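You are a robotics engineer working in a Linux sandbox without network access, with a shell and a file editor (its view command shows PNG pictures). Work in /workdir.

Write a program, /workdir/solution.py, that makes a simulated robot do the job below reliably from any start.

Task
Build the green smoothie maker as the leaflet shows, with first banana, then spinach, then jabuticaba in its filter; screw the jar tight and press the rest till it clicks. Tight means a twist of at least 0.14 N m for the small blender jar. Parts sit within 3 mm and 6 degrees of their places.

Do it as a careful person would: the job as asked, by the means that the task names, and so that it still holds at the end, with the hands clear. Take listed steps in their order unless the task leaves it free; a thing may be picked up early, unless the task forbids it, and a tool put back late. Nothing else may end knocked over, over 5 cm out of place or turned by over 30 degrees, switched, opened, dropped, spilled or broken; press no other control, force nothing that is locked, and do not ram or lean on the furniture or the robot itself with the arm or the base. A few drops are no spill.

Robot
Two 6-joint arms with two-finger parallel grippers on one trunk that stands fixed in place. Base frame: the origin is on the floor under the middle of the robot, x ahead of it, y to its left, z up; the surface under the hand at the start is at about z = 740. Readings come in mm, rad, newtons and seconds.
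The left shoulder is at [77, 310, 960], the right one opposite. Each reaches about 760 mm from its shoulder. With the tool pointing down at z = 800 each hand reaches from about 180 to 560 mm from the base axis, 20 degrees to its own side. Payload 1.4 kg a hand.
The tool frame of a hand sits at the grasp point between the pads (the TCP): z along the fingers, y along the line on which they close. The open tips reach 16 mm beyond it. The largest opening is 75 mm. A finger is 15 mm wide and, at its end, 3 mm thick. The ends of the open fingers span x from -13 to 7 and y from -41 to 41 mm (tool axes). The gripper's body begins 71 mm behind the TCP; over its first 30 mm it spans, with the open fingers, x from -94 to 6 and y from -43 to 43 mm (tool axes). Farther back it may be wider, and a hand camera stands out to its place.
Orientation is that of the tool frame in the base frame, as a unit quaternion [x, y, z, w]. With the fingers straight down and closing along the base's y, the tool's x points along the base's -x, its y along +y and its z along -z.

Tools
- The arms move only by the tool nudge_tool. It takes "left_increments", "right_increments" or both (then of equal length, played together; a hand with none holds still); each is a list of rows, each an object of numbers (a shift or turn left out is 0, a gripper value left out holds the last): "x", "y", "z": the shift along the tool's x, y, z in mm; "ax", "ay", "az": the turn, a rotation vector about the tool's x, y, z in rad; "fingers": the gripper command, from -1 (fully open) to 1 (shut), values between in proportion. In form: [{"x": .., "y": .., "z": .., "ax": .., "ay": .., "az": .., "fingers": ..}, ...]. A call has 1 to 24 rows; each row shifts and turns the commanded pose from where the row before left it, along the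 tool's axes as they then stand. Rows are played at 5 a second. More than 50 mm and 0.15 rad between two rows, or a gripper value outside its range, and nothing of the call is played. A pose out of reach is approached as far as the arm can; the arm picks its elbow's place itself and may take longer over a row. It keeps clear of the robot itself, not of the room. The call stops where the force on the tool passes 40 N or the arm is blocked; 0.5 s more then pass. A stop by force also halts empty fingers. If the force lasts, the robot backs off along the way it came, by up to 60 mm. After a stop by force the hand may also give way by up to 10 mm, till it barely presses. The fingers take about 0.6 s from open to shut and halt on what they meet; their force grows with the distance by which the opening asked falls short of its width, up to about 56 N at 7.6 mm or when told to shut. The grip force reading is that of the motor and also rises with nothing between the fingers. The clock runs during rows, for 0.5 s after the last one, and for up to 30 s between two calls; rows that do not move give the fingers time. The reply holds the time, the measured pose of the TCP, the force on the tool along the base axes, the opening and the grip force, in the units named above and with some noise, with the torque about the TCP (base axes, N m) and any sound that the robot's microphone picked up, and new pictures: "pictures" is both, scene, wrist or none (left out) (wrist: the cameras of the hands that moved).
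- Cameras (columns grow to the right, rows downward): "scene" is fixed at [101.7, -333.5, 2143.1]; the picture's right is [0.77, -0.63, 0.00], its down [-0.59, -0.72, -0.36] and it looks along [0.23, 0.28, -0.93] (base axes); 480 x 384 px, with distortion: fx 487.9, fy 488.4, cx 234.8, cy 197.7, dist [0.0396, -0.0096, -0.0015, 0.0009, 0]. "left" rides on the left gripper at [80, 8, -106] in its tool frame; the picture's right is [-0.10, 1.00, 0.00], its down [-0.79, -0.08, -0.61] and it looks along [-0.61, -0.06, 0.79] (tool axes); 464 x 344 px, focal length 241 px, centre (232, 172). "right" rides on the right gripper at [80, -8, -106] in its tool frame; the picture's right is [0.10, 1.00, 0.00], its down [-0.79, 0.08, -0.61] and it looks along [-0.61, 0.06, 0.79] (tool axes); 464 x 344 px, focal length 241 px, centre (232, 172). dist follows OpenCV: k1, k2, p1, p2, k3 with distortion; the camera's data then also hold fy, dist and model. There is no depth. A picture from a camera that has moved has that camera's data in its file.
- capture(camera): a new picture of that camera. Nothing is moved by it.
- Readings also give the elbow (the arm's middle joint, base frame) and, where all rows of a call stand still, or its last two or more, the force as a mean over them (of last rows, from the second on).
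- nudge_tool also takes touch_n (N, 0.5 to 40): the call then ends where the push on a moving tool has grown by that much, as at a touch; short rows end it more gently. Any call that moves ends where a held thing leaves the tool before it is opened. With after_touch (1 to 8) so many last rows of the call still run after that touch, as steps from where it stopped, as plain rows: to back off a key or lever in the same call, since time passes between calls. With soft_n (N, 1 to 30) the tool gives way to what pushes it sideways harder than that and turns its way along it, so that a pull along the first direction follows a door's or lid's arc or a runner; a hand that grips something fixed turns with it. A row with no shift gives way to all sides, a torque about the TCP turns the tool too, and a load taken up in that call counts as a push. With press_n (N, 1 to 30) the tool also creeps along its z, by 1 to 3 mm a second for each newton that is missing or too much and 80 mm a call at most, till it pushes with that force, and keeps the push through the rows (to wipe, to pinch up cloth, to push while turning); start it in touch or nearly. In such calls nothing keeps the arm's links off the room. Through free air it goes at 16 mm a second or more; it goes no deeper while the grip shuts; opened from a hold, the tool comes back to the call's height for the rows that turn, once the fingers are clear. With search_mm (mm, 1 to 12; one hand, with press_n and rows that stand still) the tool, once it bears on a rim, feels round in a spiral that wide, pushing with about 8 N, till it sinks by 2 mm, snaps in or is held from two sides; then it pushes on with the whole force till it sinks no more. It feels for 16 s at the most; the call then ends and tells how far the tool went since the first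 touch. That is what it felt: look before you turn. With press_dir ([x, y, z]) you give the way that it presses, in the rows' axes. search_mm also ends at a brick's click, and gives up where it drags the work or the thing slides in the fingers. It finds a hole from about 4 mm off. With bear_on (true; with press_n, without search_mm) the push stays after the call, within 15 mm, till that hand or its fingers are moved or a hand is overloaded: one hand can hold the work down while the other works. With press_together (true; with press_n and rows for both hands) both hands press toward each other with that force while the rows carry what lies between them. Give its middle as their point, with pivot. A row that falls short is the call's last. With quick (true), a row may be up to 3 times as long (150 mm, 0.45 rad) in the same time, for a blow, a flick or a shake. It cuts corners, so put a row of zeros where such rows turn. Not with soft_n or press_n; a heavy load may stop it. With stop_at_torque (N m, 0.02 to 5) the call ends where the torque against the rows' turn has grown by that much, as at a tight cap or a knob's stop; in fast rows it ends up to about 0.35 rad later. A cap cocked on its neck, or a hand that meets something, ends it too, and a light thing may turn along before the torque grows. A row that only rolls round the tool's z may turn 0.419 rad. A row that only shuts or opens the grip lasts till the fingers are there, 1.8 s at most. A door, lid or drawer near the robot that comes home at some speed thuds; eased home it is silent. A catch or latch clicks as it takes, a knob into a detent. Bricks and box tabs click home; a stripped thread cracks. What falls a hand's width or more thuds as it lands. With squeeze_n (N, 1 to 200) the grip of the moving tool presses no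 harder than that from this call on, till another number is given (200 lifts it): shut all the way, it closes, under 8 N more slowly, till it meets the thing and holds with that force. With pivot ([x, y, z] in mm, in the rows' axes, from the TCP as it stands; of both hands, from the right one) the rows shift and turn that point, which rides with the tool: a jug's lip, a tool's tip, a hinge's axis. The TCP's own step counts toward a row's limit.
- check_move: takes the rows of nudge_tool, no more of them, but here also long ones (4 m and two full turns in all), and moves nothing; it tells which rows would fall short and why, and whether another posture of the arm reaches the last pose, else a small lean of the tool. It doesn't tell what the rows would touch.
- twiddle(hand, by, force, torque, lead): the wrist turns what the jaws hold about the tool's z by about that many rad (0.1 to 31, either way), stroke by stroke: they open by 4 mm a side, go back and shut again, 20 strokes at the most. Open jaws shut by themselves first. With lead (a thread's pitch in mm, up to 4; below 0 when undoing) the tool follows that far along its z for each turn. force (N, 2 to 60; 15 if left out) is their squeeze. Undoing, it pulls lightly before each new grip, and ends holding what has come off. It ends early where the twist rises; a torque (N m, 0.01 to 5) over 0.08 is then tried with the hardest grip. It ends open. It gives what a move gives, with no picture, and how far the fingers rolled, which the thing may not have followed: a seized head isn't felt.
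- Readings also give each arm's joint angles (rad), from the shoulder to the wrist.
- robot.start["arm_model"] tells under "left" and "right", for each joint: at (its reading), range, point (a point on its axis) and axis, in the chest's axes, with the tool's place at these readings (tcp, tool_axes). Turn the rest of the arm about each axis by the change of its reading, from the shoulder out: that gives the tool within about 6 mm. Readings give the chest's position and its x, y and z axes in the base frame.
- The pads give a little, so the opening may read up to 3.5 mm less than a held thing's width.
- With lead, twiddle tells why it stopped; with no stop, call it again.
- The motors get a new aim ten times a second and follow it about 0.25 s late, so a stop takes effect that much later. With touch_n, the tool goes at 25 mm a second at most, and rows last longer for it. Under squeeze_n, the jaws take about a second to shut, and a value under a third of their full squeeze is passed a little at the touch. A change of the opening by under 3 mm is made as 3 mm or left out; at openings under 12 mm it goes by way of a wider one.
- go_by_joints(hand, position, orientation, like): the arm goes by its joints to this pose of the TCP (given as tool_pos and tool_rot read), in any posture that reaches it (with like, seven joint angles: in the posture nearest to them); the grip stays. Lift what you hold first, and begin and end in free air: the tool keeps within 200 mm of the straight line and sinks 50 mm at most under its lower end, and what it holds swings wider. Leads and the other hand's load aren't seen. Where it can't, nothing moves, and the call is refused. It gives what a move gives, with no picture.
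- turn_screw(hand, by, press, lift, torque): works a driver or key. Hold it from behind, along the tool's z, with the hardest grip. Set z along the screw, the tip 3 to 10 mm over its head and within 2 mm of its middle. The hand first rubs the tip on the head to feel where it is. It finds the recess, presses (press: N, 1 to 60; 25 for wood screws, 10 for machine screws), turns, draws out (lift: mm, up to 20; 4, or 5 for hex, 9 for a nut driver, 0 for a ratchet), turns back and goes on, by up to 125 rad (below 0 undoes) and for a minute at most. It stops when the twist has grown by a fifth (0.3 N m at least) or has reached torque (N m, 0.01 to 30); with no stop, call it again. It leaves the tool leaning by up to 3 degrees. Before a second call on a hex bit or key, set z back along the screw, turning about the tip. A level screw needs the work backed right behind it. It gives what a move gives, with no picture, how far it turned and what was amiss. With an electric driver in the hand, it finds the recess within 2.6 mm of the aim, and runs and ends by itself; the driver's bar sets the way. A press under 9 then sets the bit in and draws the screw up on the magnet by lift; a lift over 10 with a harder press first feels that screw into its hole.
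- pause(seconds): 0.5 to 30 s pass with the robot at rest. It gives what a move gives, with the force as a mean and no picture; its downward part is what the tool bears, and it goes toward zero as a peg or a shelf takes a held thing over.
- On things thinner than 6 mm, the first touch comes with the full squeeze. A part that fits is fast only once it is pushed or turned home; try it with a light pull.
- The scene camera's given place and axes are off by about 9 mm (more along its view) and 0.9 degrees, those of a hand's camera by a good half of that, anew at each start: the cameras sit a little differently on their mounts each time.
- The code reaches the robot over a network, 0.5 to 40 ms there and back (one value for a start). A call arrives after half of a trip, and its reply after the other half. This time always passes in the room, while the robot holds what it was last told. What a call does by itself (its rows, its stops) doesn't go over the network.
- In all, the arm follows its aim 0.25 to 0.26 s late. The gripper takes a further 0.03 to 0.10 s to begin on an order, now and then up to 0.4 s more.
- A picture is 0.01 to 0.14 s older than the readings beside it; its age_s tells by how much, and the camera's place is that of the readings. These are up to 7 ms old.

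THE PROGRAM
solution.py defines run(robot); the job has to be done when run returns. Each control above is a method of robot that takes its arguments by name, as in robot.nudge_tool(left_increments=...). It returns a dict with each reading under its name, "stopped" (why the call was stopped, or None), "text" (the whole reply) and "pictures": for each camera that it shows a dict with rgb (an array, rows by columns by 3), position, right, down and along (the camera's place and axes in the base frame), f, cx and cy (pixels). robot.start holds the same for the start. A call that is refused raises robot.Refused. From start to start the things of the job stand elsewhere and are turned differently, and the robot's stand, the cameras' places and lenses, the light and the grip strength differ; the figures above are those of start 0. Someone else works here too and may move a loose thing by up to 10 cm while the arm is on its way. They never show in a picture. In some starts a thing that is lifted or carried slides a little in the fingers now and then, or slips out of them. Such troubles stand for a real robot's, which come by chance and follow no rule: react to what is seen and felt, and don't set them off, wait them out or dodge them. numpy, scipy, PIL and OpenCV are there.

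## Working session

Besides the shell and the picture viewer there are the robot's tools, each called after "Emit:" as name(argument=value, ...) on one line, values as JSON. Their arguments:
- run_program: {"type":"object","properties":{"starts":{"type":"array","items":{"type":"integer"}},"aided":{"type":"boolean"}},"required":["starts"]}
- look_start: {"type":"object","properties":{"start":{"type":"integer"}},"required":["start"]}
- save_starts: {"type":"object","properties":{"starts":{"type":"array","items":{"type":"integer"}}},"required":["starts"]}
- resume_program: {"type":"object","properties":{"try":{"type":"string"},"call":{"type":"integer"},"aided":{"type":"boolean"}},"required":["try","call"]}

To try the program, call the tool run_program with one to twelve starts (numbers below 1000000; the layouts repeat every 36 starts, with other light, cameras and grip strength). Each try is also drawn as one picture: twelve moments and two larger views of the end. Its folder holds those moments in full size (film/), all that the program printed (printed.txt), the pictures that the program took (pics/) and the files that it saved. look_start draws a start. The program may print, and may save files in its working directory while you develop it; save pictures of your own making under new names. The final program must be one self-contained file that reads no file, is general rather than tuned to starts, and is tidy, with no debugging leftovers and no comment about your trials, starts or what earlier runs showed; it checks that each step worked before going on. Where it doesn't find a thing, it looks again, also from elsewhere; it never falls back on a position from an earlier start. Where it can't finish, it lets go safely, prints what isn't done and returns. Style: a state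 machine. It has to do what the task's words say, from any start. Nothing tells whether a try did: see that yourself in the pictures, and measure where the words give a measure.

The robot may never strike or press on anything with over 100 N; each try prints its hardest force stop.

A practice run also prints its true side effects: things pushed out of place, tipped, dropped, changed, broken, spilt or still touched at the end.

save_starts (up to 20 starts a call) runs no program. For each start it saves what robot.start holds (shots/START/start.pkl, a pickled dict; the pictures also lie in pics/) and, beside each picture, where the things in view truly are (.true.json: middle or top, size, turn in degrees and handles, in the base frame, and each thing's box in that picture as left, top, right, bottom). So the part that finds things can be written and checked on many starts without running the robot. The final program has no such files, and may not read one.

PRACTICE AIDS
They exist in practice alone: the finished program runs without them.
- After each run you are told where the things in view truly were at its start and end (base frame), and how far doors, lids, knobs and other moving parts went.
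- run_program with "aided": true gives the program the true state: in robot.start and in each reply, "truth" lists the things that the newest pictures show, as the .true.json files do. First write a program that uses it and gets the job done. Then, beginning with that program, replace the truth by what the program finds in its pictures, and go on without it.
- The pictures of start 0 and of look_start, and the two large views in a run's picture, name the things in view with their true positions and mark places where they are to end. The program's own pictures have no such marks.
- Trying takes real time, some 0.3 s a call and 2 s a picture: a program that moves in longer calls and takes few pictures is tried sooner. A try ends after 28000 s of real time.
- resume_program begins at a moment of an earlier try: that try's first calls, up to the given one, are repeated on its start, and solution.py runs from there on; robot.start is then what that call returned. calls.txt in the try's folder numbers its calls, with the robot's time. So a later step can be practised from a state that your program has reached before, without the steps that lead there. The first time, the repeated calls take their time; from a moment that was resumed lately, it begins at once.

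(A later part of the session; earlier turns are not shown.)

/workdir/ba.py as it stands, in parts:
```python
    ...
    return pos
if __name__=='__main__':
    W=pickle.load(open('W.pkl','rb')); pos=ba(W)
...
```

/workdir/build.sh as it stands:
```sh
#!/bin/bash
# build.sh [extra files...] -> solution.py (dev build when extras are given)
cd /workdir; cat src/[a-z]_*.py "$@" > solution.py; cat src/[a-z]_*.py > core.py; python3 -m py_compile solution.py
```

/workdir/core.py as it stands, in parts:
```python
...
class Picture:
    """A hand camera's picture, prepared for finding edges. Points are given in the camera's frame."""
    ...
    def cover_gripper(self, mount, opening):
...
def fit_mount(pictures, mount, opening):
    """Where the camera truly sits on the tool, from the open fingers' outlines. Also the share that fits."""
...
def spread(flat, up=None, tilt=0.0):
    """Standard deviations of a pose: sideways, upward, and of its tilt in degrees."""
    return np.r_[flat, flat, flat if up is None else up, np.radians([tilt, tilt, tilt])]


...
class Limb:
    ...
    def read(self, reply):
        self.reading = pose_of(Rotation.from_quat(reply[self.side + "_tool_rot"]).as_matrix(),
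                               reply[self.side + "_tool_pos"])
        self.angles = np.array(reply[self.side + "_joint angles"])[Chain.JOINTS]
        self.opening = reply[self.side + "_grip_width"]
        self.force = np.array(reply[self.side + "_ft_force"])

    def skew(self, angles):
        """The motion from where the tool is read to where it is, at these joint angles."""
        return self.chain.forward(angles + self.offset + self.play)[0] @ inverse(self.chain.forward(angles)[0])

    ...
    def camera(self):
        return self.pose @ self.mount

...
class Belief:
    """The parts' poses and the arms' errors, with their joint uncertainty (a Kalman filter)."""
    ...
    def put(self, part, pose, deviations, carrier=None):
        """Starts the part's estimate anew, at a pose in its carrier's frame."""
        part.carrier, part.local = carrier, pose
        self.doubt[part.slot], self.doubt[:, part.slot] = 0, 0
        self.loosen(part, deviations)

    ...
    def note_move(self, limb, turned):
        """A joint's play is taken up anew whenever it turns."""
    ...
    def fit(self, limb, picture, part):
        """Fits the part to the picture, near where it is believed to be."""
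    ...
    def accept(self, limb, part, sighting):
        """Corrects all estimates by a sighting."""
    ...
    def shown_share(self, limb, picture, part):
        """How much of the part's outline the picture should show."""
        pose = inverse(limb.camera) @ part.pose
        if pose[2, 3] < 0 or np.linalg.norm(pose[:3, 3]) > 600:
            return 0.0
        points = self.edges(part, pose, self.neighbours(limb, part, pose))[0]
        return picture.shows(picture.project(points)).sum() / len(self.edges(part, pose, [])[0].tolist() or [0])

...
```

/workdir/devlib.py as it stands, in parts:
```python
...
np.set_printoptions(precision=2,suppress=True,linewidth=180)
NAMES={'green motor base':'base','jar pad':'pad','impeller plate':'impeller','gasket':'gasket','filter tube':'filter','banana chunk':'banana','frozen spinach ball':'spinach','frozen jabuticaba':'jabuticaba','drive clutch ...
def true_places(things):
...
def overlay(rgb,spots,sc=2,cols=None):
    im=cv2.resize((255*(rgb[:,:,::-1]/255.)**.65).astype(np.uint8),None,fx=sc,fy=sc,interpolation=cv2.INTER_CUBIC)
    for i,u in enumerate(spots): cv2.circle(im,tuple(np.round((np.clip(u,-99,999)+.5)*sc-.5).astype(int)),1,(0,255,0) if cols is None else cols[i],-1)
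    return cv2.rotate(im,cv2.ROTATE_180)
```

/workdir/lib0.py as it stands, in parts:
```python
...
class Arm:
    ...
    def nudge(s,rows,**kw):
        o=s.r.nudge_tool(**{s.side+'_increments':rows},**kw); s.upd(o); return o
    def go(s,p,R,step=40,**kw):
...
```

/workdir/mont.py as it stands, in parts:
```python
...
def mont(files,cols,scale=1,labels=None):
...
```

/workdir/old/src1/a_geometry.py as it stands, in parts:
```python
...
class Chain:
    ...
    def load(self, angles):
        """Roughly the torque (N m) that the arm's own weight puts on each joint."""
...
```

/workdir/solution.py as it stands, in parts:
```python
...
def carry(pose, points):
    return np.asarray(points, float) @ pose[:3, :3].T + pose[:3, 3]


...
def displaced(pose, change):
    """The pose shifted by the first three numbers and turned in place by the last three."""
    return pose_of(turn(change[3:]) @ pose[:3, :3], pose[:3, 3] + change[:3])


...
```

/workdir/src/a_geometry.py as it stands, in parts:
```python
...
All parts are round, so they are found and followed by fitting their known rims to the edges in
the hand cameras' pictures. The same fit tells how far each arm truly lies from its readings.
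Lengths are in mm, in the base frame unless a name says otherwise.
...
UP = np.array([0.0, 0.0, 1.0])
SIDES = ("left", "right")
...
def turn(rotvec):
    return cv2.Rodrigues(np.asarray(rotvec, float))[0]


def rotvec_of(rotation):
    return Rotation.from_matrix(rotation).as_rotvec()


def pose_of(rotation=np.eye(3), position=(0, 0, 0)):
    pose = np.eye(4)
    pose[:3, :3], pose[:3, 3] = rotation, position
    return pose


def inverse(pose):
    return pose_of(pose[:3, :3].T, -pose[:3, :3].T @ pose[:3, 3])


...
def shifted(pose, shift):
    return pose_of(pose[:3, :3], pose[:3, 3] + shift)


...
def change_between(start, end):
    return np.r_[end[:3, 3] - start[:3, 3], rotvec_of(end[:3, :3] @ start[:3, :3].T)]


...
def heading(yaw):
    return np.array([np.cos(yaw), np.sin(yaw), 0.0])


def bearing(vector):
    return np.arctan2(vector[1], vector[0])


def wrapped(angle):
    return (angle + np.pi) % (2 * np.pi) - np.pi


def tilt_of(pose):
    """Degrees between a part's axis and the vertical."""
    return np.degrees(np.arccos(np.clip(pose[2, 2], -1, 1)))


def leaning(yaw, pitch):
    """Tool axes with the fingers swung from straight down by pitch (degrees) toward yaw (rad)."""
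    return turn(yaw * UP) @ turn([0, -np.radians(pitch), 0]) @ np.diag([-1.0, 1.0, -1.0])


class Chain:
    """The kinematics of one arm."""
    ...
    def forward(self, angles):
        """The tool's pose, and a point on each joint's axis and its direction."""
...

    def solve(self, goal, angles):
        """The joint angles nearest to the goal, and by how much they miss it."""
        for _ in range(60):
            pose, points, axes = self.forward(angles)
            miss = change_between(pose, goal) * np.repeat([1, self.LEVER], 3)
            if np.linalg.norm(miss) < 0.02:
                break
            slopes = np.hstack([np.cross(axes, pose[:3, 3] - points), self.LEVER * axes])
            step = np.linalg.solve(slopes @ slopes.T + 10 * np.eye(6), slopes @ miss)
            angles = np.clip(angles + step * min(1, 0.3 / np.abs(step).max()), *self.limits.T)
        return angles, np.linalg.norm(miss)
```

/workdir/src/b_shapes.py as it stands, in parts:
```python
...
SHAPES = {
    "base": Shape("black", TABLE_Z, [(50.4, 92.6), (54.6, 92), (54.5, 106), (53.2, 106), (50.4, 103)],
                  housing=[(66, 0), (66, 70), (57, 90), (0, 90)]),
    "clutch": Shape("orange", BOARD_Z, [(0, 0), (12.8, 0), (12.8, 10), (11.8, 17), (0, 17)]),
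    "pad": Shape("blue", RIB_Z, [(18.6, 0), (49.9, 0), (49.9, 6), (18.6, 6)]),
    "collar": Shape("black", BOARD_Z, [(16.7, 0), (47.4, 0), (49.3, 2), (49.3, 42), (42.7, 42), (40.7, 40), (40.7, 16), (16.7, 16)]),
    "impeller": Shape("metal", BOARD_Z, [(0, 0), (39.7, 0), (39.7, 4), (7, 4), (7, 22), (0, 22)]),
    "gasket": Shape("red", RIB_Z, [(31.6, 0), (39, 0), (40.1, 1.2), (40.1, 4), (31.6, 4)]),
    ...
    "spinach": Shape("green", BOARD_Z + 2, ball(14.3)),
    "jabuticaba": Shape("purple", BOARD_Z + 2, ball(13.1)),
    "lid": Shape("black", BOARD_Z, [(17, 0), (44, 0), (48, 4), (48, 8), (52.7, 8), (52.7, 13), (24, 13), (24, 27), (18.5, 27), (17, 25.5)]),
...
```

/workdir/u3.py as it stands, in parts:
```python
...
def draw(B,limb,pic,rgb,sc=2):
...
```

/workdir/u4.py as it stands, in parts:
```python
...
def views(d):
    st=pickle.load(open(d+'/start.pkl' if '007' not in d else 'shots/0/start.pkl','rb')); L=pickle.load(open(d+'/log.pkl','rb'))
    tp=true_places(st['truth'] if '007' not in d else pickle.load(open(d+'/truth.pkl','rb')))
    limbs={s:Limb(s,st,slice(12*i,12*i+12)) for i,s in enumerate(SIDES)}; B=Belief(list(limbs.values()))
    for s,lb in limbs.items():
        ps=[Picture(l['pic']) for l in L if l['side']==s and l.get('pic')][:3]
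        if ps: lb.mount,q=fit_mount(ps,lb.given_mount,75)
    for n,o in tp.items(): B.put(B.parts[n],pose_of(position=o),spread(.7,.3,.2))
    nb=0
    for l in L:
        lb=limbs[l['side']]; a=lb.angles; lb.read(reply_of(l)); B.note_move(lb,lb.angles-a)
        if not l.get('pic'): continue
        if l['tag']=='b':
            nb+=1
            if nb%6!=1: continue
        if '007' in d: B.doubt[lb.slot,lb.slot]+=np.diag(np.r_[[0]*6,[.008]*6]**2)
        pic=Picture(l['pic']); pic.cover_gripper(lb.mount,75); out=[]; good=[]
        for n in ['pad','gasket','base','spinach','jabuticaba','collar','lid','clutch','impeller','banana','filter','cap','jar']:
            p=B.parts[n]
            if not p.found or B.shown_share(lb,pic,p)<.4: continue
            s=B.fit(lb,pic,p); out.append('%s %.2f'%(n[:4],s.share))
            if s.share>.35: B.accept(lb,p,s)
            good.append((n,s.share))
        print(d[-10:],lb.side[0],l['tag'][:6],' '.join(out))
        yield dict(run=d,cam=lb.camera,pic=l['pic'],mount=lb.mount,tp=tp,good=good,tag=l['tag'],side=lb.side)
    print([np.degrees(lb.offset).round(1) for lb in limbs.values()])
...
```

```bash
cd /workdir; cat > src/e_arm.py <<'E'


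# ---------------------------------------------------------------- moving an arm

STILL = [{}, {}]
OPEN = 75.0


def fingers_for(opening):
    return float(np.clip(1 - 2 * opening / OPEN, -1, 1))


def rows_between(start, goal, pace):
    """Rows for nudge_tool that lead straight from one pose to another, by at most pace mm each."""
    shift, swing = goal[:3, 3] - start[:3, 3], rotvec_of(start[:3, :3].T @ goal[:3, :3])
    count = int(max(np.linalg.norm(shift) / pace, np.linalg.norm(swing) / min(0.12, 0.004 * pace))) + 1
    return [dict(zip(("x", "y", "z", "ax", "ay", "az"),
                     np.r_[shift @ start[:3, :3] @ turn(swing * k / count), swing] / count)) for k in range(count)]


class Arm(Limb):
    """An arm that is sent to true poses."""

    def __init__(self, robot, side, slot):
        super().__init__(side, robot.start, slot)
        self.robot, self.belief, self.reply = robot, None, robot.start
        self.heard = []

    def nudge(self, rows, **options):
        """Plays the rows, and tells why they were stopped (None if they were not)."""
        for first in range(0, len(rows), 24):
            last = first + 24 >= len(rows)
            batch = [{key: float(value) for key, value in row.items()} for row in rows[first:first + 24]]
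            self.reply = self.robot.nudge_tool(**{self.side + "_increments": batch},
                                               **{k: v for k, v in options.items() if last or k != "pictures"})
            for limb in self.belief.limbs:
                before = limb.angles
                limb.read(self.reply)
                self.belief.note_move(limb, limb.angles - before)
            if self.reply["stopped"]:
                break
        return self.reply["stopped"]

    def angles_for(self, goal):
        """The joint readings at which the tool truly stands at the goal, and by how much it misses that."""
        error = self.offset + self.play
        model_goal = goal @ inverse(self.pose) @ self.chain.forward(self.angles + error)[0]
        angles, miss = self.chain.solve(model_goal, self.angles + error, error)
        return angles - error, miss

    def reaches(self, goal):
        angles, miss = self.angles_for(goal)
        return miss < 0.5 and angles[2] > 0.45 and (np.abs(angles[:, None] - self.chain.limits) > 0.06).all()

    def reading_for(self, goal):
        return inverse(self.skew(self.angles_for(goal)[0])) @ goal

    def go(self, *goals, pace=40, opening=None, **options):
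        """Moves the tool through these true poses."""
        poses = [self.reading] + [self.reading_for(goal) for goal in goals]
        rows = [row for start, goal in zip(poses, poses[1:]) for row in rows_between(start, goal, pace)]
        if opening is not None:
            rows[0]["fingers"] = fingers_for(opening)
        return self.nudge(rows + STILL, **options)

    def settle(self, goal, within=0.7, **options):
        """Moves to a true pose, and makes up for what the soft joints fall short."""
        for _ in range(5):
            stopped = self.go(goal, **options)
            miss = change_between(self.pose, goal)
            if stopped or np.linalg.norm(miss * (1, 1, 0.5, 50, 50, 50)) < within:
                break
        return stopped

    def set_fingers(self, opening, **options):
        return self.nudge([{"fingers": fingers_for(opening)}] + STILL, **options)

    def picture(self):
        picture = Picture(self.robot.capture(camera=self.side)["pictures"][self.side])
        picture.cover_gripper(self.mount, self.opening)
        return picture

    def toward(self, point):
        """The yaw at which this arm faces the point."""
        return bearing(point - self.chain.points[0])
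E
python3 - <<'E'
s=open('/workdir/src/a_geometry.py').read()
s=s.replace("def solve(self, goal, angles):","def solve(self, goal, angles, offset):")
s=s.replace("*self.limits.T)","*self.limits.T + offset)")
open('/workdir/src/a_geometry.py','w').write(s)
E
cat > dev0.py <<'E'


# ================================================================ development harness
import pickle, base64, zlib, time
np.set_printoptions(precision=1, suppress=True, linewidth=200)
NAMES={'green motor base':'base','jar pad':'pad','impeller plate':'impeller','gasket':'gasket','filter tube':'filter','banana chunk':'banana','frozen spinach ball':'spinach','frozen jabuticaba':'jabuticaba','drive clutch':'clutch','jar collar':'collar','small blender jar':'jar','black jar lid':'lid','filler cap':'cap'}
TRUTH={}
def true_foot(n):
    t=TRUTH[n]; p=np.array(t['centre'],float)-UP*SHAPES[n].height/2; a=np.radians(t['yaw'])
    if n=='base': p+=4*heading(a+np.pi/2)
    if n=='jar': p-=19*heading(a)
    return p
class Spy:
    def __init__(s,robot):
        s.r=robot; s.start=robot.start; s.Refused=robot.Refused; s.n=0; s.last=None; s.verbose=False; s.note(robot.start)
    def note(s,o):
        for t in o.get('truth') or []:
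            if t['name'] in NAMES: TRUTH[NAMES[t['name']]]=dict(t,call=s.n)
    def __getattr__(s,name):
        f=getattr(s.r,name)
        def call(**kw):
            o=f(**kw); s.n+=1; s.note(o)
            if name=='capture': s.last=o['pictures'][kw['camera']]
            else:
                extra=[l for l in o['text'].split('\n') if not l.startswith(('left_','right_','t:','chest'))]
                opts={k:v for k,v in kw.items() if 'increments' not in k}
                if s.verbose or o['stopped'] or opts or 'sound' in o['text'].lower():
                    side='left' if 'left_increments' in kw or kw.get('hand')=='left' else 'right'
                    print('   #%d t%.0f'%(s.n,o['t']),side[0],opts,'f',np.array(o[side+'_ft_force']),'tq',np.round(o[side+'_wrist_torque'],2).tolist(),'w',o[side+'_grip_width'],'gf',o[side+'_gripper_force'],'z',o[side+'_tool_pos'][2],'|',' '.join(extra)[:400])
            return o
        return call
def dump(B):
    return dict(doubt=B.doubt.copy(),limbs={l.side:dict(offset=l.offset,play=l.play,mount=l.mount,given_mount=l.given_mount,chain=dict(l.chain.__dict__),angles=l.angles,reading=l.reading,opening=l.opening) for l in B.limbs},
                parts={n:(getattr(p.carrier,'name',getattr(p.carrier,'side',None)),p.local) for n,p in B.parts.items()})
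def restore(st,robot=None):
    arms=[]
    for i,side in enumerate(SIDES):
        a=Arm.__new__(Arm); a.__dict__.update(st['limbs'][side]); d=a.chain; a.chain=Chain.__new__(Chain); a.chain.__dict__.update(d)
        a.side,a.slot,a.robot,a.heard=side,slice(12*i,12*i+12),robot,[]
        if robot and side+'_tool_pos' in robot.start: a.read(robot.start); a.reply=robot.start
        arms.append(a)
    B=Belief(arms); B.doubt=st['doubt'].copy(); car={**B.parts,'left':arms[0],'right':arms[1],None:None}
    for n,(c,l) in st['parts'].items(): B.parts[n].carrier,B.parts[n].local=car[c],l
    for a in arms: a.belief=B
    return B
LOG=[]; MARKS={}
def mark(B,name):
    r=B.limbs[0].robot; MARKS[name]=dict(call=r.n,state=dump(B),truth=dict(TRUTH)); pickle.dump(MARKS,open('marks.pkl','wb')); print('MARK',name,r.n)
def look(arm,*names,least=.3):
    B=arm.belief; pic=arm.picture(); before=dump(B); out=[]
    for n in names or [n for n,p in B.parts.items() if p.found]:
        p=B.parts[n]
        if not p.found or B.shown_share(arm,pic,p)<(.2 if names else .45): continue
        s=B.fit(arm,pic,p); out.append('%s %.2f %s'%(n[:4],s.share,(arm.camera[:3,:3]@s.change[:3]).round(1)) if names else '%s %.2f'%(n[:4],s.share))
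        if s.share>least: B.accept(arm,p,s)
    LOG.append(dict(call=arm.robot.n,side=arm.side,pic=arm.robot.last,before=before,after=dump(B),truth=dict(TRUTH),names=names))
    print('look%d #%d'%(len(LOG)-1,arm.robot.n),arm.side[0],' '.join(out))
def tell(B,*names):
    for n in names:
        p=B.parts[n]; t=TRUTH.get(n)
        print('  ',n,'est',p.foot,'tilt %.1f'%tilt_of(p.pose),*(('true',true_foot(n),'tilt',t['tilt'],'yaw',t['yaw'],'@',t['call'],'rel base',true_foot(n)-true_foot('base')) if t else ()))
def begin(robot):
    r=Spy(robot)
    if 'SAVED' in globals():
        m=pickle.loads(zlib.decompress(base64.b64decode(SAVED))); TRUTH.update({**m['truth'],**TRUTH}); r.n=m['call']; return restore(m['state'],r)
    arms=[Arm(r,s,slice(12*i,12*i+12)) for i,s in enumerate(SIDES)]; B=Belief(arms)
    for a in arms: a.belief=B; a.mount,q=fit_mount([Picture(r.start['pictures'][a.side])],a.given_mount,75)
    return B
def run(robot):
    B=begin(robot)
    try: experiment(B,*B.limbs,B.parts)
    except Exception:
        import traceback; print(traceback.format_exc())
    finally: pickle.dump(LOG,open('log.pkl','wb'))
def tool(yaw,pitch,p): return pose_of(leaning(yaw,pitch),p)
def grasp_on(foot,yaw,pitch,aside,low,ahead=0):
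    """tool pose whose finger tips' lowest corner is low above the foot"""
    R=leaning(yaw,pitch); tip=R@(2,0,12); corner=R@(7,0,15.2)
    return pose_of(R,foot+aside*R[:,1]+ahead*heading(yaw)-tip*(1,1,0)+UP*(low-corner[2]))
def attach(arm,part):
    arm.belief.put(part,inverse(arm.pose)@part.pose,spread(2.5,tilt=3),arm)
def detach(arm,part,carrier=None,dev=spread(3,tilt=3),pose=None):
    pose=part.pose if pose is None else pose
    arm.belief.put(part,inverse(carrier.pose)@pose if carrier else pose,dev,carrier)
def tool_for(arm,part,foot,yaw=None):
    """tool pose that holds the part upright at foot"""
    axis=part.pose[:3,2]; R=turn(np.cross(axis,UP))@arm.pose[:3,:3]
    if yaw is not None: R=turn(UP*wrapped(yaw-bearing(np.cross(R[:,1],UP))))@R
    return pose_of(R,foot-R@part.local[:3,3])
def least_pitch(arm,f,lo=0):
    return next(p for p in range(lo,95,2) if all(arm.reaches(g) for g in f(p)))
E
cat > x1.py <<'E'
def survey(B,L,R,P):
    for a,p in ((L,(330,300,1000)),(R,(330,-300,1010))):
        a.go(tool(0,0,p)); a.picture()
    for n in TRUTH: B.put(P[n],pose_of(position=true_foot(n)*(1,1,0)+UP*P[n].shape.rests_at),spread(.7,.3,.2))
    look(L); look(R)
    L.go(tool(-.4,20,(440,130,990))); look(L)
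    for n in TRUTH:
        if not P[n].found: B.put(P[n],pose_of(position=true_foot(n)*(1,1,0)+UP*P[n].shape.rests_at),spread(.7,.3,.2))
    print([n for n in P if not P[n].found])
def pick(a,part,pitch,aside,low,opening,squeeze,yaw=None,hover=45,ahead=0):
    yaw=a.toward(part.foot) if yaw is None else yaw
    g=lambda: grasp_on(part.foot,yaw,pitch,aside,low,ahead)
    a.go(shifted(g(),UP*130),shifted(g(),UP*hover),opening=opening); look(a)
    a.settle(shifted(g(),UP*18)); look(a,part.name)
    a.settle(g(),pace=10); print('miss',change_between(a.pose,g())[:3]); look(a,part.name); print('miss',change_between(a.pose,g())[:3])
    a.set_fingers(0,squeeze_n=squeeze); attach(a,part)
    a.go(shifted(a.pose,UP*30),pace=12); look(a,part.name); tell(a.belief,part.name)
def bring(a,part,z,high=60,looks=2):
    base=a.belief.parts['base']; yaw=a.toward(base.foot)
    at=lambda h: tool_for(a,part,base.foot+UP*h,yaw)
    a.go(shifted(a.pose,UP*(at(z+high)[2,3]-a.pose[2,3])),at(z+high)); look(a,'base',part.name)
    for k in range(looks):
        a.settle(at(z),pace=20); look(a,'base',part.name); tell(a.belief,part.name); print('   est rel',part.foot-base.foot)
    return at
def experiment(B,L,R,P):
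    survey(B,L,R,P); mark(B,'surveyed')
    c=P['clutch']; base=P['base']
    pitch=least_pitch(L,lambda p:[grasp_on(base.foot+UP*z,L.toward(base.foot),p,0,4) for z in (85,170)]); print('pitch',pitch)
    pick(L,c,pitch,0,4,45,40); mark(B,'clutch held')
    at=bring(L,c,112); mark(B,'clutch over')
    L.robot.verbose=True
    L.settle(at(106)); L.nudge([{}]*12,press_n=8,press_dir=list(-L.reading[2,:3])); look(L,'base','clutch'); tell(B,'clutch')
    L.nudge([{}]*12,press_n=16,press_dir=list(-L.reading[2,:3])); look(L,'base','clutch'); tell(B,'clutch')
    L.nudge([{}]*12,press_n=26,press_dir=list(-L.reading[2,:3])); look(L,'base','clutch'); tell(B,'clutch')
    L.set_fingers(40); detach(L,c,base); L.go(shifted(L.pose,UP*50)); look(L,'base','clutch'); tell(B,'clutch','base'); mark(B,'clutch done')
    print(L.reply['text'])
E
./build.sh dev0.py x1.py
```

```text
(no output)
```

Emit:
run_program(starts=[0], aided=true)

```text
start 0: the program ran to its end; ended at 58 s after 52 calls; force stops 0; side effects: bl motor is still touched; picture: runs/011_start0/film.png
truly, at the start (base frame, mm): green motor base middle [550.0, 0.0, 793.0], turned -57.0 degrees; jar pad middle [435.0, 355.0, 758.0], turned -92.0 degrees; impeller plate middle [326.0, 335.0, 759.0], turned -92.0 degrees; gasket middle [430.0, 221.0, 757.0], turned -92.0 degrees; filter tube middle [471.0, -379.0, 817.0], turned -85.0 degrees; banana chunk middle [331.0, -221.0, 768.0], turned -85.0 degrees; frozen spinach ball middle [339.0, -306.0, 764.0], turned -85.0 degrees; frozen jabuticaba middle [346.0, -390.0, 763.0], turned -85.0 degrees; drive clutch middle [314.0, 200.0, 756.0], turned -92.0 degrees; jar collar middle [543.0, 351.0, 769.0], turned -92.0 degrees; small blender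 jar middle [539.0, -247.0, 823.0], turned -85.0 degrees; black jar lid middle [537.0, 216.0, 761.0], turned -92.0 degrees; filler cap middle [566.0, -371.0, 762.0], turned -85.0 degrees; beige fruit board middle [443.0, -296.0, 746.0], turned -85.0 degrees; grey draining board middle [432.0, 286.0, 747.0], turned -92.0 degrees
truly, at the end (base frame, mm): green motor base middle [551.0, 1.0, 793.0], turned -58.0 degrees; jar pad middle [435.0, 355.0, 758.0], turned -92.0 degrees; gasket middle [430.0, 221.0, 757.0], turned -92.0 degrees; filter tube middle [471.0, -379.0, 817.0], turned -85.0 degrees; banana chunk middle [331.0, -221.0, 768.0], turned -85.0 degrees; frozen spinach ball middle [339.0, -306.0, 764.0], turned -85.0 degrees; frozen jabuticaba middle [346.0, -390.0, 763.0], turned -85.0 degrees; drive clutch middle [364.0, 235.0, 756.0], turned -93.0 degrees; jar collar middle [543.0, 351.0, 769.0], turned -92.0 degrees; small blender jar middle [539.0, -247.0, 823.0], turned -85.0 degrees; black jar lid middle [537.0, 216.0, 761.0], turned -92.0 degrees; filler cap middle [566.0, -371.0, 762.0], turned -85.0 degrees; beige fruit board middle [443.0, -296.0, 746.0], turned -85.0 degrees; blender leaflet middle [825.0, 215.0, 873.0], turned -91.0 degrees; grey draining board middle [432.0, 286.0, 747.0], turned -92.0 degrees; wash basket middle [962.0, -180.0, 790.0], turned -90.0 degrees
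ut the tool's z of: [2.094, -1.92]
look10 #45 l base 0.07 [ 0.4 -2.6  2.5]
   clutch est [550.8   3.9 808.1] tilt 0.3 true [364.  235.  747.5] tilt 0 yaw -93.0 @ 45 rel base [-189.4  232.8    7.5]
   #46 t52 l {'press_n': 16, 'press_dir': [np.float64(0.5805359887455379), np.float64(0.07917173568034924), np.float64(0.8103763335886612)]} f [-3.2  1.5 13. ] tq [0.2, 0.11, 0.04] w 0.0 gf 35.2 z 855.2 | left joints allow a turn about the tool's z of: [2.094, -1.92]
look11 #47 l base 0.06 [-4.4 -2.3 -3.7]
   clutch est [551.6   2.5 799.3] tilt 1.0 true [364.  235.  747.5] tilt 0 yaw -93.0 @ 47 rel base [-189.4  232.8    7.5]
   #48 t55 l {'press_n': 26, 'press_dir': [np.float64(0.5980139823485103), np.float64(0.0795607433911947), np.float64(0.7975270309066119)]} f [-8.4  4.9 18.9] tq [0.24, 0.22, 0.04] w 0.0 gf 35.0 z 852.4 | left joints allow a turn about the tool's z of: [2.094, -1.92]
look12 #49 l base 0.09 [ -5.8  -4.5 -10.4]
   clutch est [559.4  -2.7 795.6] tilt 3.8 true [364.  235.  747.5] tilt 0 yaw -93.0 @ 49 rel base [-189.4  232.8    7.5]
   #50 t56 l {} f [-8.2  6.7 20. ] tq [-0.13, 0.22, 0.04] w 38.7 gf 0.1 z 852.6 | left joints allow a turn about the tool's z of: [2.094, -1.92]
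   #51 t58 l {} f [-4.3  3.3  4.1] tq [-0.05, 0.09, -0.03] w 39.9 gf 0.2 z 856.3 | left joints allow a turn about the tool's z of: [2.094, -1.92]
look13 #52 l base 0.08 [-7.  -1.8 -9.5]
   clutch est [566.5   0.3 795.5] tilt 4.8 true [364.  235.  747.5] tilt 0 yaw -93.0 @ 52 rel base [-190.4  231.9    7.5]
   base est [552.9   2.2 739.9] tilt 0.1 true [554.4   3.1 740. ] tilt 0 yaw -58.0 @ 52 rel base [0. 0. 0.]
MARK clutch done 52
t: 57.7
left_tool_pos: [572.6, -8.8, 856.3]
left_tool_rot: [0.212, 0.918, -0.115, 0.314]
left_ft_force: [-4.3, 3.3, 4.1]
left_mean force: [-5.6, 4.33, 2.48]
left_wrist_torque: [-0.05, 0.09, -0.03]
left_grip_width: 39.9
left_gripper_force: 0.2
left_joint angles: [0.527, 0.941, 0.0, 1.051, 0.469, 1.538, 0.084]
left_elbow: [261.9, 183.2, 1116.1]
right_tool_pos: [331.2, -300.0, 1009.4]
right_tool_rot: [0.0, 1.0, -0.001, 0.004]
right_ft_force: [-0.1, 0.8, -0.3]
right_mean force: [-0.73, -0.1, 0.05]
right_wrist_torque: [-0.03, -0.06, -0.01]
right_grip_width: 75.0
right_gripper_force: 0.1
right_joint angles: [0.0, 0.162, 0.0, 1.531, 1.44, 1.573, 0.0]
right_elbow: [122.9, -300.2, 1220.0]
left joints allow a turn about the tool's z of: [2.094, -1.92]
chest position: [-0.0, -0.0, 960.1]
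chest axes: [[1.0, 0.0, 0.0001], [0.0, 1.0, 0.0], [-0.0001, 0.0, 1.0]]
```

```bash
cd /workdir; head -c 3800 runs/011_start0/printed.txt | cut -c1-260; cat > show.py <<'E'
import sys; from u3 import *
exec(open('dev0.py').read())
def show(run,idx,cols=3,sc=1.35,which='after',plain=False):
    L=pickle.load(open(glob.glob('runs/%s*'%run)[0]+'/log.pkl','rb')); ims=[]
    for i in idx:
        l=L[i]; B=restore(l[which]); a=B.limbs[SIDES.index(l['side'])]; pic=Picture(l['pic']); pic.cover_gripper(a.mount,a.opening)
        ims.append(overlay(l['pic']['rgb'],[],sc) if plain else draw(B,a,pic,l['pic']['rgb'],sc))
    cv2.imwrite('v/a.png',mont(ims,cols,1,idx))
if __name__=='__main__':
    a=sys.argv; idx=[int(x) for x in a[2].split(',')]; show(a[1],idx,min(3,len(idx)) if len(idx)!=4 else 2,1.35 if len(idx)>2 else 2,plain='p' in a[3:])
E
python3 show.py 011 3,4,5,6,7,8
```

```text
look0 #5 l base 0.83 clut 0.80 pad 0.76 coll 0.88 impe 0.78 gask 0.71 lid 0.63
look1 #6 r base 0.85 jar 0.36 filt 0.66 bana 0.46 spin 0.89 jabu 0.91 cap 0.51
look2 #8 l base 0.75 jar 0.43 lid 0.77
[]
MARK surveyed 8
pitch 30
look3 #10 l clut 0.00 pad 0.69 coll 0.86 gask 0.66
look4 #16 l clut 0.00 [ 2.9 -2.2  1.9]
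miss [ 0.4 -0.3  0.7]
look5 #21 l clut 0.00 [-0.4 -0.9  0. ]
miss [ 0.4 -0.3  0.7]
   #22 t22 l {'squeeze_n': 40} f [ 0.6 -1.2  0.2] tq [-0.01, 0.02, 0.02] w 0.0 gf 35.3 z 774.1 | left joints allow a turn about the tool's z of: [2.269, 0.0]
look6 #24 l clut 0.00 [-0.6  5.5 -5.3]
   clutch est [311.9 200.7 775.8] tilt 0.4 true [364.  235.  747.5] tilt 0 yaw -93.0 @ 24 rel base [-189.4  232.8    7.5]
MARK clutch held 24
look7 #26 l base 0.72 [ 18.5 -18.3  23.9] clut 0.00 [-3.3 -6.5  1.3]
look8 #32 l base 0.00 [-0.5 -5.   1.7] clut 0.03 [-3.7 -0.3 -5.1]
   clutch est [553.2   1.5 853.9] tilt 0.3 true [364.  235.  747.5] tilt 0 yaw -93.0 @ 32 rel base [-189.4  232.8    7.5]
   est rel [  0.4  -0.6 114. ]
look9 #38 l base 0.00 [-3.8 -5.5  3.5] clut 0.03 [-4.  -0.7 -5.2]
   clutch est [554.1   1.5 854.2] tilt 0.2 true [364.  235.  747.5] tilt 0 yaw -93.0 @ 38 rel base [-189.4  232.8    7.5]
   est rel [  1.2  -0.7 114.3]
MARK clutch over 38
   #39 t41 l {} f [1.1 0.2 0.2] tq [-0.04, 0.01, 0.03] w 0.0 gf 35.5 z 894.9 | left joints allow a turn about the tool's z of: [2.094, -1.92]
   #40 t42 l {} f [ 1.1 -1.2 -1.4] tq [-0.01, -0.09, 0.05] w 0.0 gf 35.9 z 909.5 | left joints allow a turn about the tool's z of: [2.094, -1.92]
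   #41 t43 l {} f [ 1.8 -0.2 -0.7] tq [0.03, -0.01, -0.02] w 0.0 gf 35.5 z 899.7 | left joints allow a turn about the tool's z of: [2.094, -1.92]
   #42 t44 l {} f [ 1.5 -0.9  0.5] tq [0.0, 0.01, -0.02] w 0.0 gf 34.6 z 903.4 | left joints allow a turn about the tool's z of: [2.094, -1.92]
   #43 t46 l {} f [-8.3  5.4 -1.7] tq [-0.06, -0.07, 0.05] w 0.0 gf 35.5 z 901.7 | left joints allow a turn about the tool's z of: [2.094, -1.92]
   #44 t49 l {'press_n': 8, 'press_dir': [np.float64(0.5805019436404324), np.float64(0.07856230658675925), np.float64(0.8104600282638547)]} f [-4.   3.2 -0.3] tq [0.01, -0.03, 0.0] w 0.0 gf 35.1 z 863.8 | left joints allow a turn about the tool's z of: [2.094,
look10 #45 l base 0.07 [ 0.4 -2.6  2.5]
   clutch est [550.8   3.9 808.1] tilt 0.3 true [364.  235.  747.5] tilt 0 yaw -93.0 @ 45 rel base [-189.4  232.8    7.5]
   #46 t52 l {'press_n': 16, 'press_dir': [np.float64(0.5805359887455379), np.float64(0.07917173568034924), np.float64(0.8103763335886612)]} f [-3.2  1.5 13. ] tq [0.2, 0.11, 0.04] w 0.0 gf 35.2 z 855.2 | left joints allow a turn about the tool's z of: [2.094,
look11 #47 l base 0.06 [-4.4 -2.3 -3.7]
   clutch est [551.6   2.5 799.3] tilt 1.0 true [364.  235.  747.5] tilt 0 yaw -93.0 @ 47 rel base [-189.4  232.8    7.5]
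   #48 t55 l {'press_n': 26, 'press_dir': [np.float64(0.5980139823485103), np.float64(0.0795607433911947), np.float64(0.7975270309066119)]} f [-8.4  4.9 18.9] tq [0.24, 0.22, 0.04] w 0.0 gf 35.0 z 852.4 | left joints allow a turn about the tool's z of: [2.094,
look12 #49 l base 0.09 [ -5.8  -4.5 -10.4]
   clutch est [559.4  -2.7 795.6] tilt 3.8 true [364.  235.  747.5] tilt 0 yaw -93.0 @ 49 rel base [-189.4  232.8    7.5]
   #50 t56 l {} f [-8.2  6.7 20. ] tq [-0.13, 0.22, 0.04] w 38.7 gf 0.1 z 852.6 | left joints allow a turn about the tool's z of: [2.094, -1.92]
   #51 t58 l {} f [-4.3  3.3  4.1] tq [-0.05, 0.09, -0.03] w 39.9 gf 0.2 z 856.3 | left joints allow a turn about the tool's z of: [2.094, -1.92]
look13 #52 l base 0.08 [-7.  -1.8 -9.5]
   clutch est [566.5   0.3 795.5] tilt 4.8 true [364.  235.  747.5] tilt 0 yaw -93.0 @ 52 rel base [-190.4  231.9    7.5]
   base est [552.9   2.2 739.9] tilt 0.1 true [554.4   3.1 740. ] 
```

View /workdir/v/a.png

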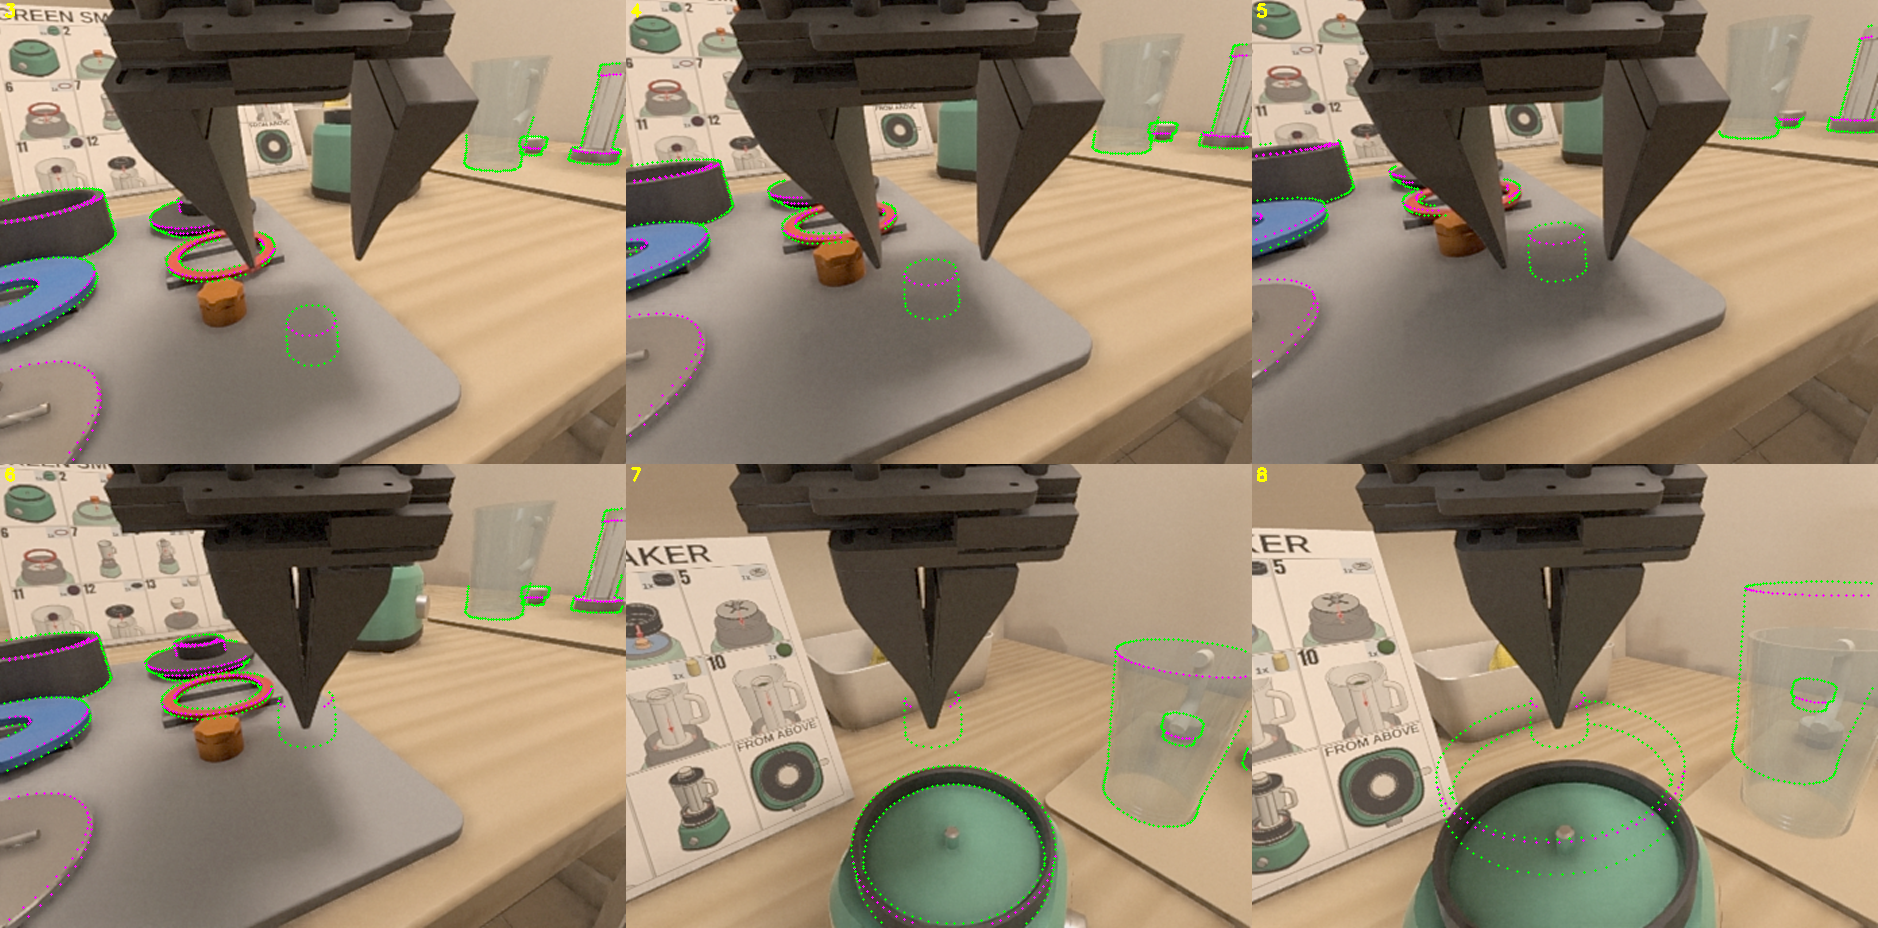

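```bash
cd /workdir; cat > u7.py <<'E'
from show import *
L=pickle.load(open(glob.glob('runs/%s*'%sys.argv[1])[0]+'/log.pkl','rb'))
for i,l in enumerate(L):
    for w in ('before','after'):
        B=restore(l[w]); a=B.limbs[SIDES.index(l['side'])]
        print(i,w[0],a.side[0],'q',a.angles.round(2).tolist(),'off',np.degrees(a.offset),'play',np.degrees(a.play),'sd',np.degrees(np.sqrt(np.diag(B.doubt)[a.slot]))[:6],'skew',a.pose[:3,3]-a.reading[:3,3],'model',(a.chain.forward(a.angles)[0]-a.reading)[:3,3])
E
python3 u7.py 011 | head -18
```

```text
0 b l q [0.0, 0.16, 1.57, 1.41, 1.57, -0.0] off [0. 0. 0. 0. 0. 0.] play [0. 0. 0. 0. 0. 0.] sd [1.8 1.8 1.7 1.9 2.5 3. ] skew [ 0. -0.  0.] model [0.3 0.  0.2]
0 a l q [0.0, 0.16, 1.57, 1.41, 1.57, -0.0] off [ 1.3  1.7 -1.7  1.9  1.6 -3.5] play [-0.  -0.  -0.1 -0.   0.1 -0. ] sd [0.5 0.5 0.7 0.6 0.4 0.4] skew [0.3 1.9 1. ] model [0.3 0.  0.2]
1 b r q [0.0, 0.16, 1.53, 1.44, 1.57, 0.0] off [0. 0. 0. 0. 0. 0.] play [0. 0. 0. 0. 0. 0.] sd [1.7 1.8 1.7 1.9 2.6 3. ] skew [ 0.  0. -0.] model [ 0.2 -0.1  0.4]
1 a r q [0.0, 0.16, 1.53, 1.44, 1.57, 0.0] off [ 0.7  0.3 -0.7  0.4  1.5  0.1] play [-0.  -0.  -0.  -0.   0.1  0. ] sd [0.4 0.6 0.7 0.6 0.4 0.4] skew [ 1.4 -1.   1.6] model [ 0.2 -0.1  0.4]
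2 b l q [0.4, 0.38, 1.32, 1.06, 1.55, 0.09] off [ 1.3  1.7 -1.7  1.9  1.6 -3.5] play [-0.  -0.  -0.  -0.   0.1 -0. ] sd [0.5 0.5 0.7 0.6 0.4 0.5] skew [-1.6 -1.1 -4.4] model [ 0.5 -0.   0.8]
2 a l q [0.4, 0.38, 1.32, 1.06, 1.55, 0.09] off [ 0.9  2.  -2.3  2.4  1.6 -4.1] play [-0.3 -0.  -0.   0.1  0.6 -0.4] sd [0.4 0.4 0.6 0.5 0.4 0.3] skew [ 1.2  5.7 -4.4] model [ 0.5 -0.   0.8]
3 b l q [0.36, -0.07, 2.68, -0.03, 1.53, 0.07] off [ 0.9  2.  -2.3  2.4  1.6 -4.1] play [-0.2 -0.  -0.   0.   0.6 -0.3] sd [0.4 0.5 1.  0.8 0.4 0.3] skew [ 3.6  5.9 -2.4] model [ 0.1 -0.  -0.1]
3 a l q [0.36, -0.07, 2.68, -0.03, 1.53, 0.07] off [ 0.9  2.1 -1.9  2.2  1.6 -4.1] play [-0.1  0.   0.  -0.   0.5 -0.3] sd [0.3 0.3 0.4 0.5 0.4 0.3] skew [ 1.4  5.8 -4.1] model [ 0.1 -0.  -0.1]
4 b l q [0.36, 0.05, 2.72, -0.19, 1.53, 0.08] off [ 0.9  2.1 -1.9  2.2  1.6 -4.1] play [-0.1  0.   0.  -0.   0.5 -0.3] sd [0.3 0.3 0.4 0.5 0.4 0.3] skew [ 1.2  5.9 -5.1] model [ 0.3 -0.1 -0.1]
4 a l q [0.36, 0.05, 2.72, -0.19, 1.53, 0.08] off [ 0.9  2.1 -1.9  2.2  1.6 -4.1] play [-0.1  0.   0.  -0.   0.5 -0.3] sd [0.3 0.3 0.4 0.5 0.4 0.3] skew [ 1.2  5.9 -5.1] model [ 0.3 -0.1 -0.1]
5 b l q [0.36, 0.14, 2.74, -0.3, 1.53, 0.08] off [ 0.9  2.1 -1.9  2.2  1.6 -4.1] play [-0.1  0.   0.  -0.   0.5 -0.3] sd [0.3 0.3 0.4 0.5 0.4 0.3] skew [ 1.1  6.  -5.8] model [ 0.5 -0.2  0.3]
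5 a l q [0.36, 0.14, 2.74, -0.3, 1.53, 0.08] off [ 0.9  2.1 -1.9  2.2  1.6 -4.1] play [-0.1  0.   0.  -0.   0.5 -0.3] sd [0.3 0.3 0.4 0.5 0.4 0.3] skew [ 1.1  6.  -5.8] model [ 0.5 -0.2  0.3]
6 b l q [0.36, 0.0, 2.7, -0.12, 1.54, 0.08] off [ 0.9  2.1 -1.9  2.2  1.6 -4.1] play [-0.1  0.   0.  -0.   0.5 -0.3] sd [0.3 0.3 0.4 0.5 0.4 0.3] skew [ 1.3  5.9 -4.5] model [-0.1 -0.1  0. ]
6 a l q [0.36, 0.0, 2.7, -0.12, 1.54, 0.08] off [ 0.9  2.1 -1.9  2.2  1.6 -4.1] play [-0.1  0.   0.  -0.   0.5 -0.3] sd [0.3 0.3 0.4 0.5 0.4 0.3] skew [ 1.3  5.9 -4.5] model [-0.1 -0.1  0. ]
7 b l q [0.52, 0.97, 0.52, 1.03, 1.54, 0.08] off [ 0.9  2.1 -1.9  2.2  1.6 -4.1] play [-0.   0.   0.  -0.   0.5 -0.3] sd [0.4 0.6 1.3 0.8 0.4 0.3] skew [ -3.2   2.4 -13.1] model [-0.  -0.3  0.6]
7 a l q [0.52, 0.97, 0.52, 1.03, 1.54, 0.08] off [ 0.7  2.7  0.6  3.1  1.6 -4.1] play [-0.3  0.1  0.1  0.1  0.6 -0.4] sd [0.3 0.5 0.9 0.5 0.4 0.3] skew [-10.1  12.8 -35.6] model [-0.  -0.3  0.6]
8 b l q [0.54, 0.93, 0.84, 0.74, 1.53, 0.08] off [ 0.7  2.7  0.6  3.1  1.6 -4.1] play [-0.3  0.   0.   0.   0.6 -0.4] sd [0.3 0.5 0.9 0.6 0.4 0.3] skew [-12.2  14.1 -35.5] model [ 0.   0.3 -0.1]
8 a l q [0.54, 0.93, 0.84, 0.74, 1.53, 0.08] off [ 0.7  2.7  0.6  3.1  1.6 -4.1] play [-0.3  0.   0.   0.   0.6 -0.4] sd [0.3 0.5 0.9 0.6 0.4 0.3] skew [-12.2  14.1 -35.5] model [ 0.   0.3 -0.1]
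```

```bash
cd /workdir; cat > u8.py <<'E'
from show import *
L=pickle.load(open(glob.glob('runs/%s*'%sys.argv[1])[0]+'/log.pkl','rb'))
for i,l in enumerate(L):
    B=restore(l['before']); a=B.limbs[SIDES.index(l['side'])]; p=Picture(l['pic'])
    print(i,a.reading[:3,3],change_between(a.reading,p.given_pose@inverse(a.given_mount))*[1,1,1,57,57,57],{k:v for k,v in l['pic'].items() if k in('age_s',)})
E
python3 u8.py 011; sed -n 24,44p runs/011_start0/calls.txt | cut -c1-200; cat runs/011_start0/pics/*026*.json 2>/dev/null| head -30; ls runs/011_start0/pics | head -30
```

```text
0 [ 327.8  300.3 1000.2] [ 0.3 -0.   0.2 -0.1 -0.   0.1] {'age_s': 0.015}
1 [ 330.8 -299.9 1009. ] [ 0.2 -0.3  0.3 -0.  -0.  -0.1] {'age_s': 0.04}
2 [442.1 131.4 995.1] [-0.2 -0.   0.4  0.   0.1  0. ] {'age_s': 0.041}
3 [309.4 196.7 817.7] [-0.4  0.   0.  -0.   0.1  0. ] {'age_s': 0.017}
4 [308.6 195.3 791.8] [-0.2  0.2  0.   0.   0.   0. ] {'age_s': 0.015}
5 [308.2 196.2 773.7] [-0.3  0.2  0.2 -0.1  0.   0. ] {'age_s': 0.017}
6 [307.4 196.9 800.7] [-0.4  0.1  0.2 -0.1  0.   0. ] {'age_s': 0.018}
7 [558.3   1.1 966.2] [-0.2  0.2  0.1 -0.   0.1 -0.1] {'age_s': 0.042}
8 [562.4  -9.8 909.8] [-0.3  0.4  0.1  0.1  0.1  0. ] {'age_s': 0.016}
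9 [563.3  -9.8 910.1] [-0.3  0.3  0.   0.  -0.   0.1] {'age_s': 0.031}
10 [562.5  -8.8 863.8] [-0.5  0.4  0.2 -0.   0.  -0. ] {'age_s': 0.043}
11 [563.2 -10.2 855.2] [-0.3  0.   0.  -0.   0.1  0. ] {'age_s': 0.039}
12 [570.1 -14.8 852.4] [-0.6  0.1  0.  -0.   0.1  0. ] {'age_s': 0.039}
13 [572.6  -8.8 856.3] [-0.4  0.3  0.   0.   0.1  0. ] {'age_s': 0.021}
24 24.0 s capture
25 27.4 s nudge_tool
26 27.4 s capture
27 29.2 s nudge_tool
28 30.6 s nudge_tool
29 31.7 s nudge_tool
30 32.8 s nudge_tool
31 33.9 s nudge_tool
32 33.9 s capture
33 35.3 s nudge_tool
34 36.4 s nudge_tool
35 37.5 s nudge_tool
36 38.6 s nudge_tool
37 39.7 s nudge_tool
38 39.7 s capture
39 41.1 s nudge_tool
40 42.2 s nudge_tool
41 43.4 s nudge_tool
42 44.5 s nudge_tool
43 45.8 s nudge_tool
44 48.7 s nudge_tool
000_left.json
000_left.png
000_right.json
000_right.png
000_scene.json
000_scene.png
002_left.json
002_left.png
004_right.json
004_right.png
005_left.json
005_left.png
006_right.json
006_right.png
009_left.json
009_left.png
011_left.json
011_left.png
018_left.json
018_left.png
024_left.json
024_left.png
028_left.json
028_left.png
030_left.json
030_left.png
037_left.json
037_left.png
044_left.json
044_left.png
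```

```bash
cd /workdir; cat > mk.py <<'E'
# mk.py run mark exp.py... : build solution.py that resumes from a mark
import sys,pickle,glob,zlib,base64,subprocess
run=glob.glob('runs/%s*'%sys.argv[1])[0]; m=pickle.load(open(run+'/marks.pkl','rb'))[sys.argv[2]]
open('saved.py','w').write('SAVED=%r\n'%base64.b64encode(zlib.compress(pickle.dumps(m))))
subprocess.run(['./build.sh','dev0.py','saved.py']+sys.argv[3:]); print(run,'call',m['call'])
E
cat > x2.py <<'E'
def series(a,n,goal):
    B=a.belief; base=B.parts['base']; r0=a.reading
    for k in range(n):
        pic=a.picture(); a.reading=pic.given_pose@inverse(a.given_mount); d=B.doubt.copy(); B.doubt[a.slot,a.slot]+=np.diag(np.r_[[0]*6,[.02]*6]**2)
        s=B.fit(a,pic,base); B.doubt=d; pose=displaced(inverse(a.camera)@base.pose,s.change)
        print(k,'read-goal',a.reading[:3,3]-goal[:3,3],'ring seen-est',carry(a.camera@pose,100*UP)-carry(base.pose,100*UP),'%.2f'%s.share,a.robot.last['age_s']); time.sleep(.15)
def experiment(B,L,R,P):
    base=P['base']; L.robot.verbose=True
    g=tool(L.toward(base.foot),30,base.foot+UP*191); gr=L.reading_for(g)
    L.go(shifted(L.pose,UP*130),g); series(L,10,gr); L.nudge([{}])
    g=shifted(g,-40*UP); gr=L.reading_for(g); L.go(g,pace=20); series(L,6,gr); L.nudge([{}])
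    g=shifted(g,-8*UP); gr=L.reading_for(g); L.go(g); series(L,8,gr); L.nudge([{}])
    g=shifted(g,8*UP); gr=L.reading_for(g); L.go(g); series(L,8,gr); L.nudge([{}])
E
python3 mk.py 011 "clutch held" x2.py
```

```text
runs/011_start0 call 24
```

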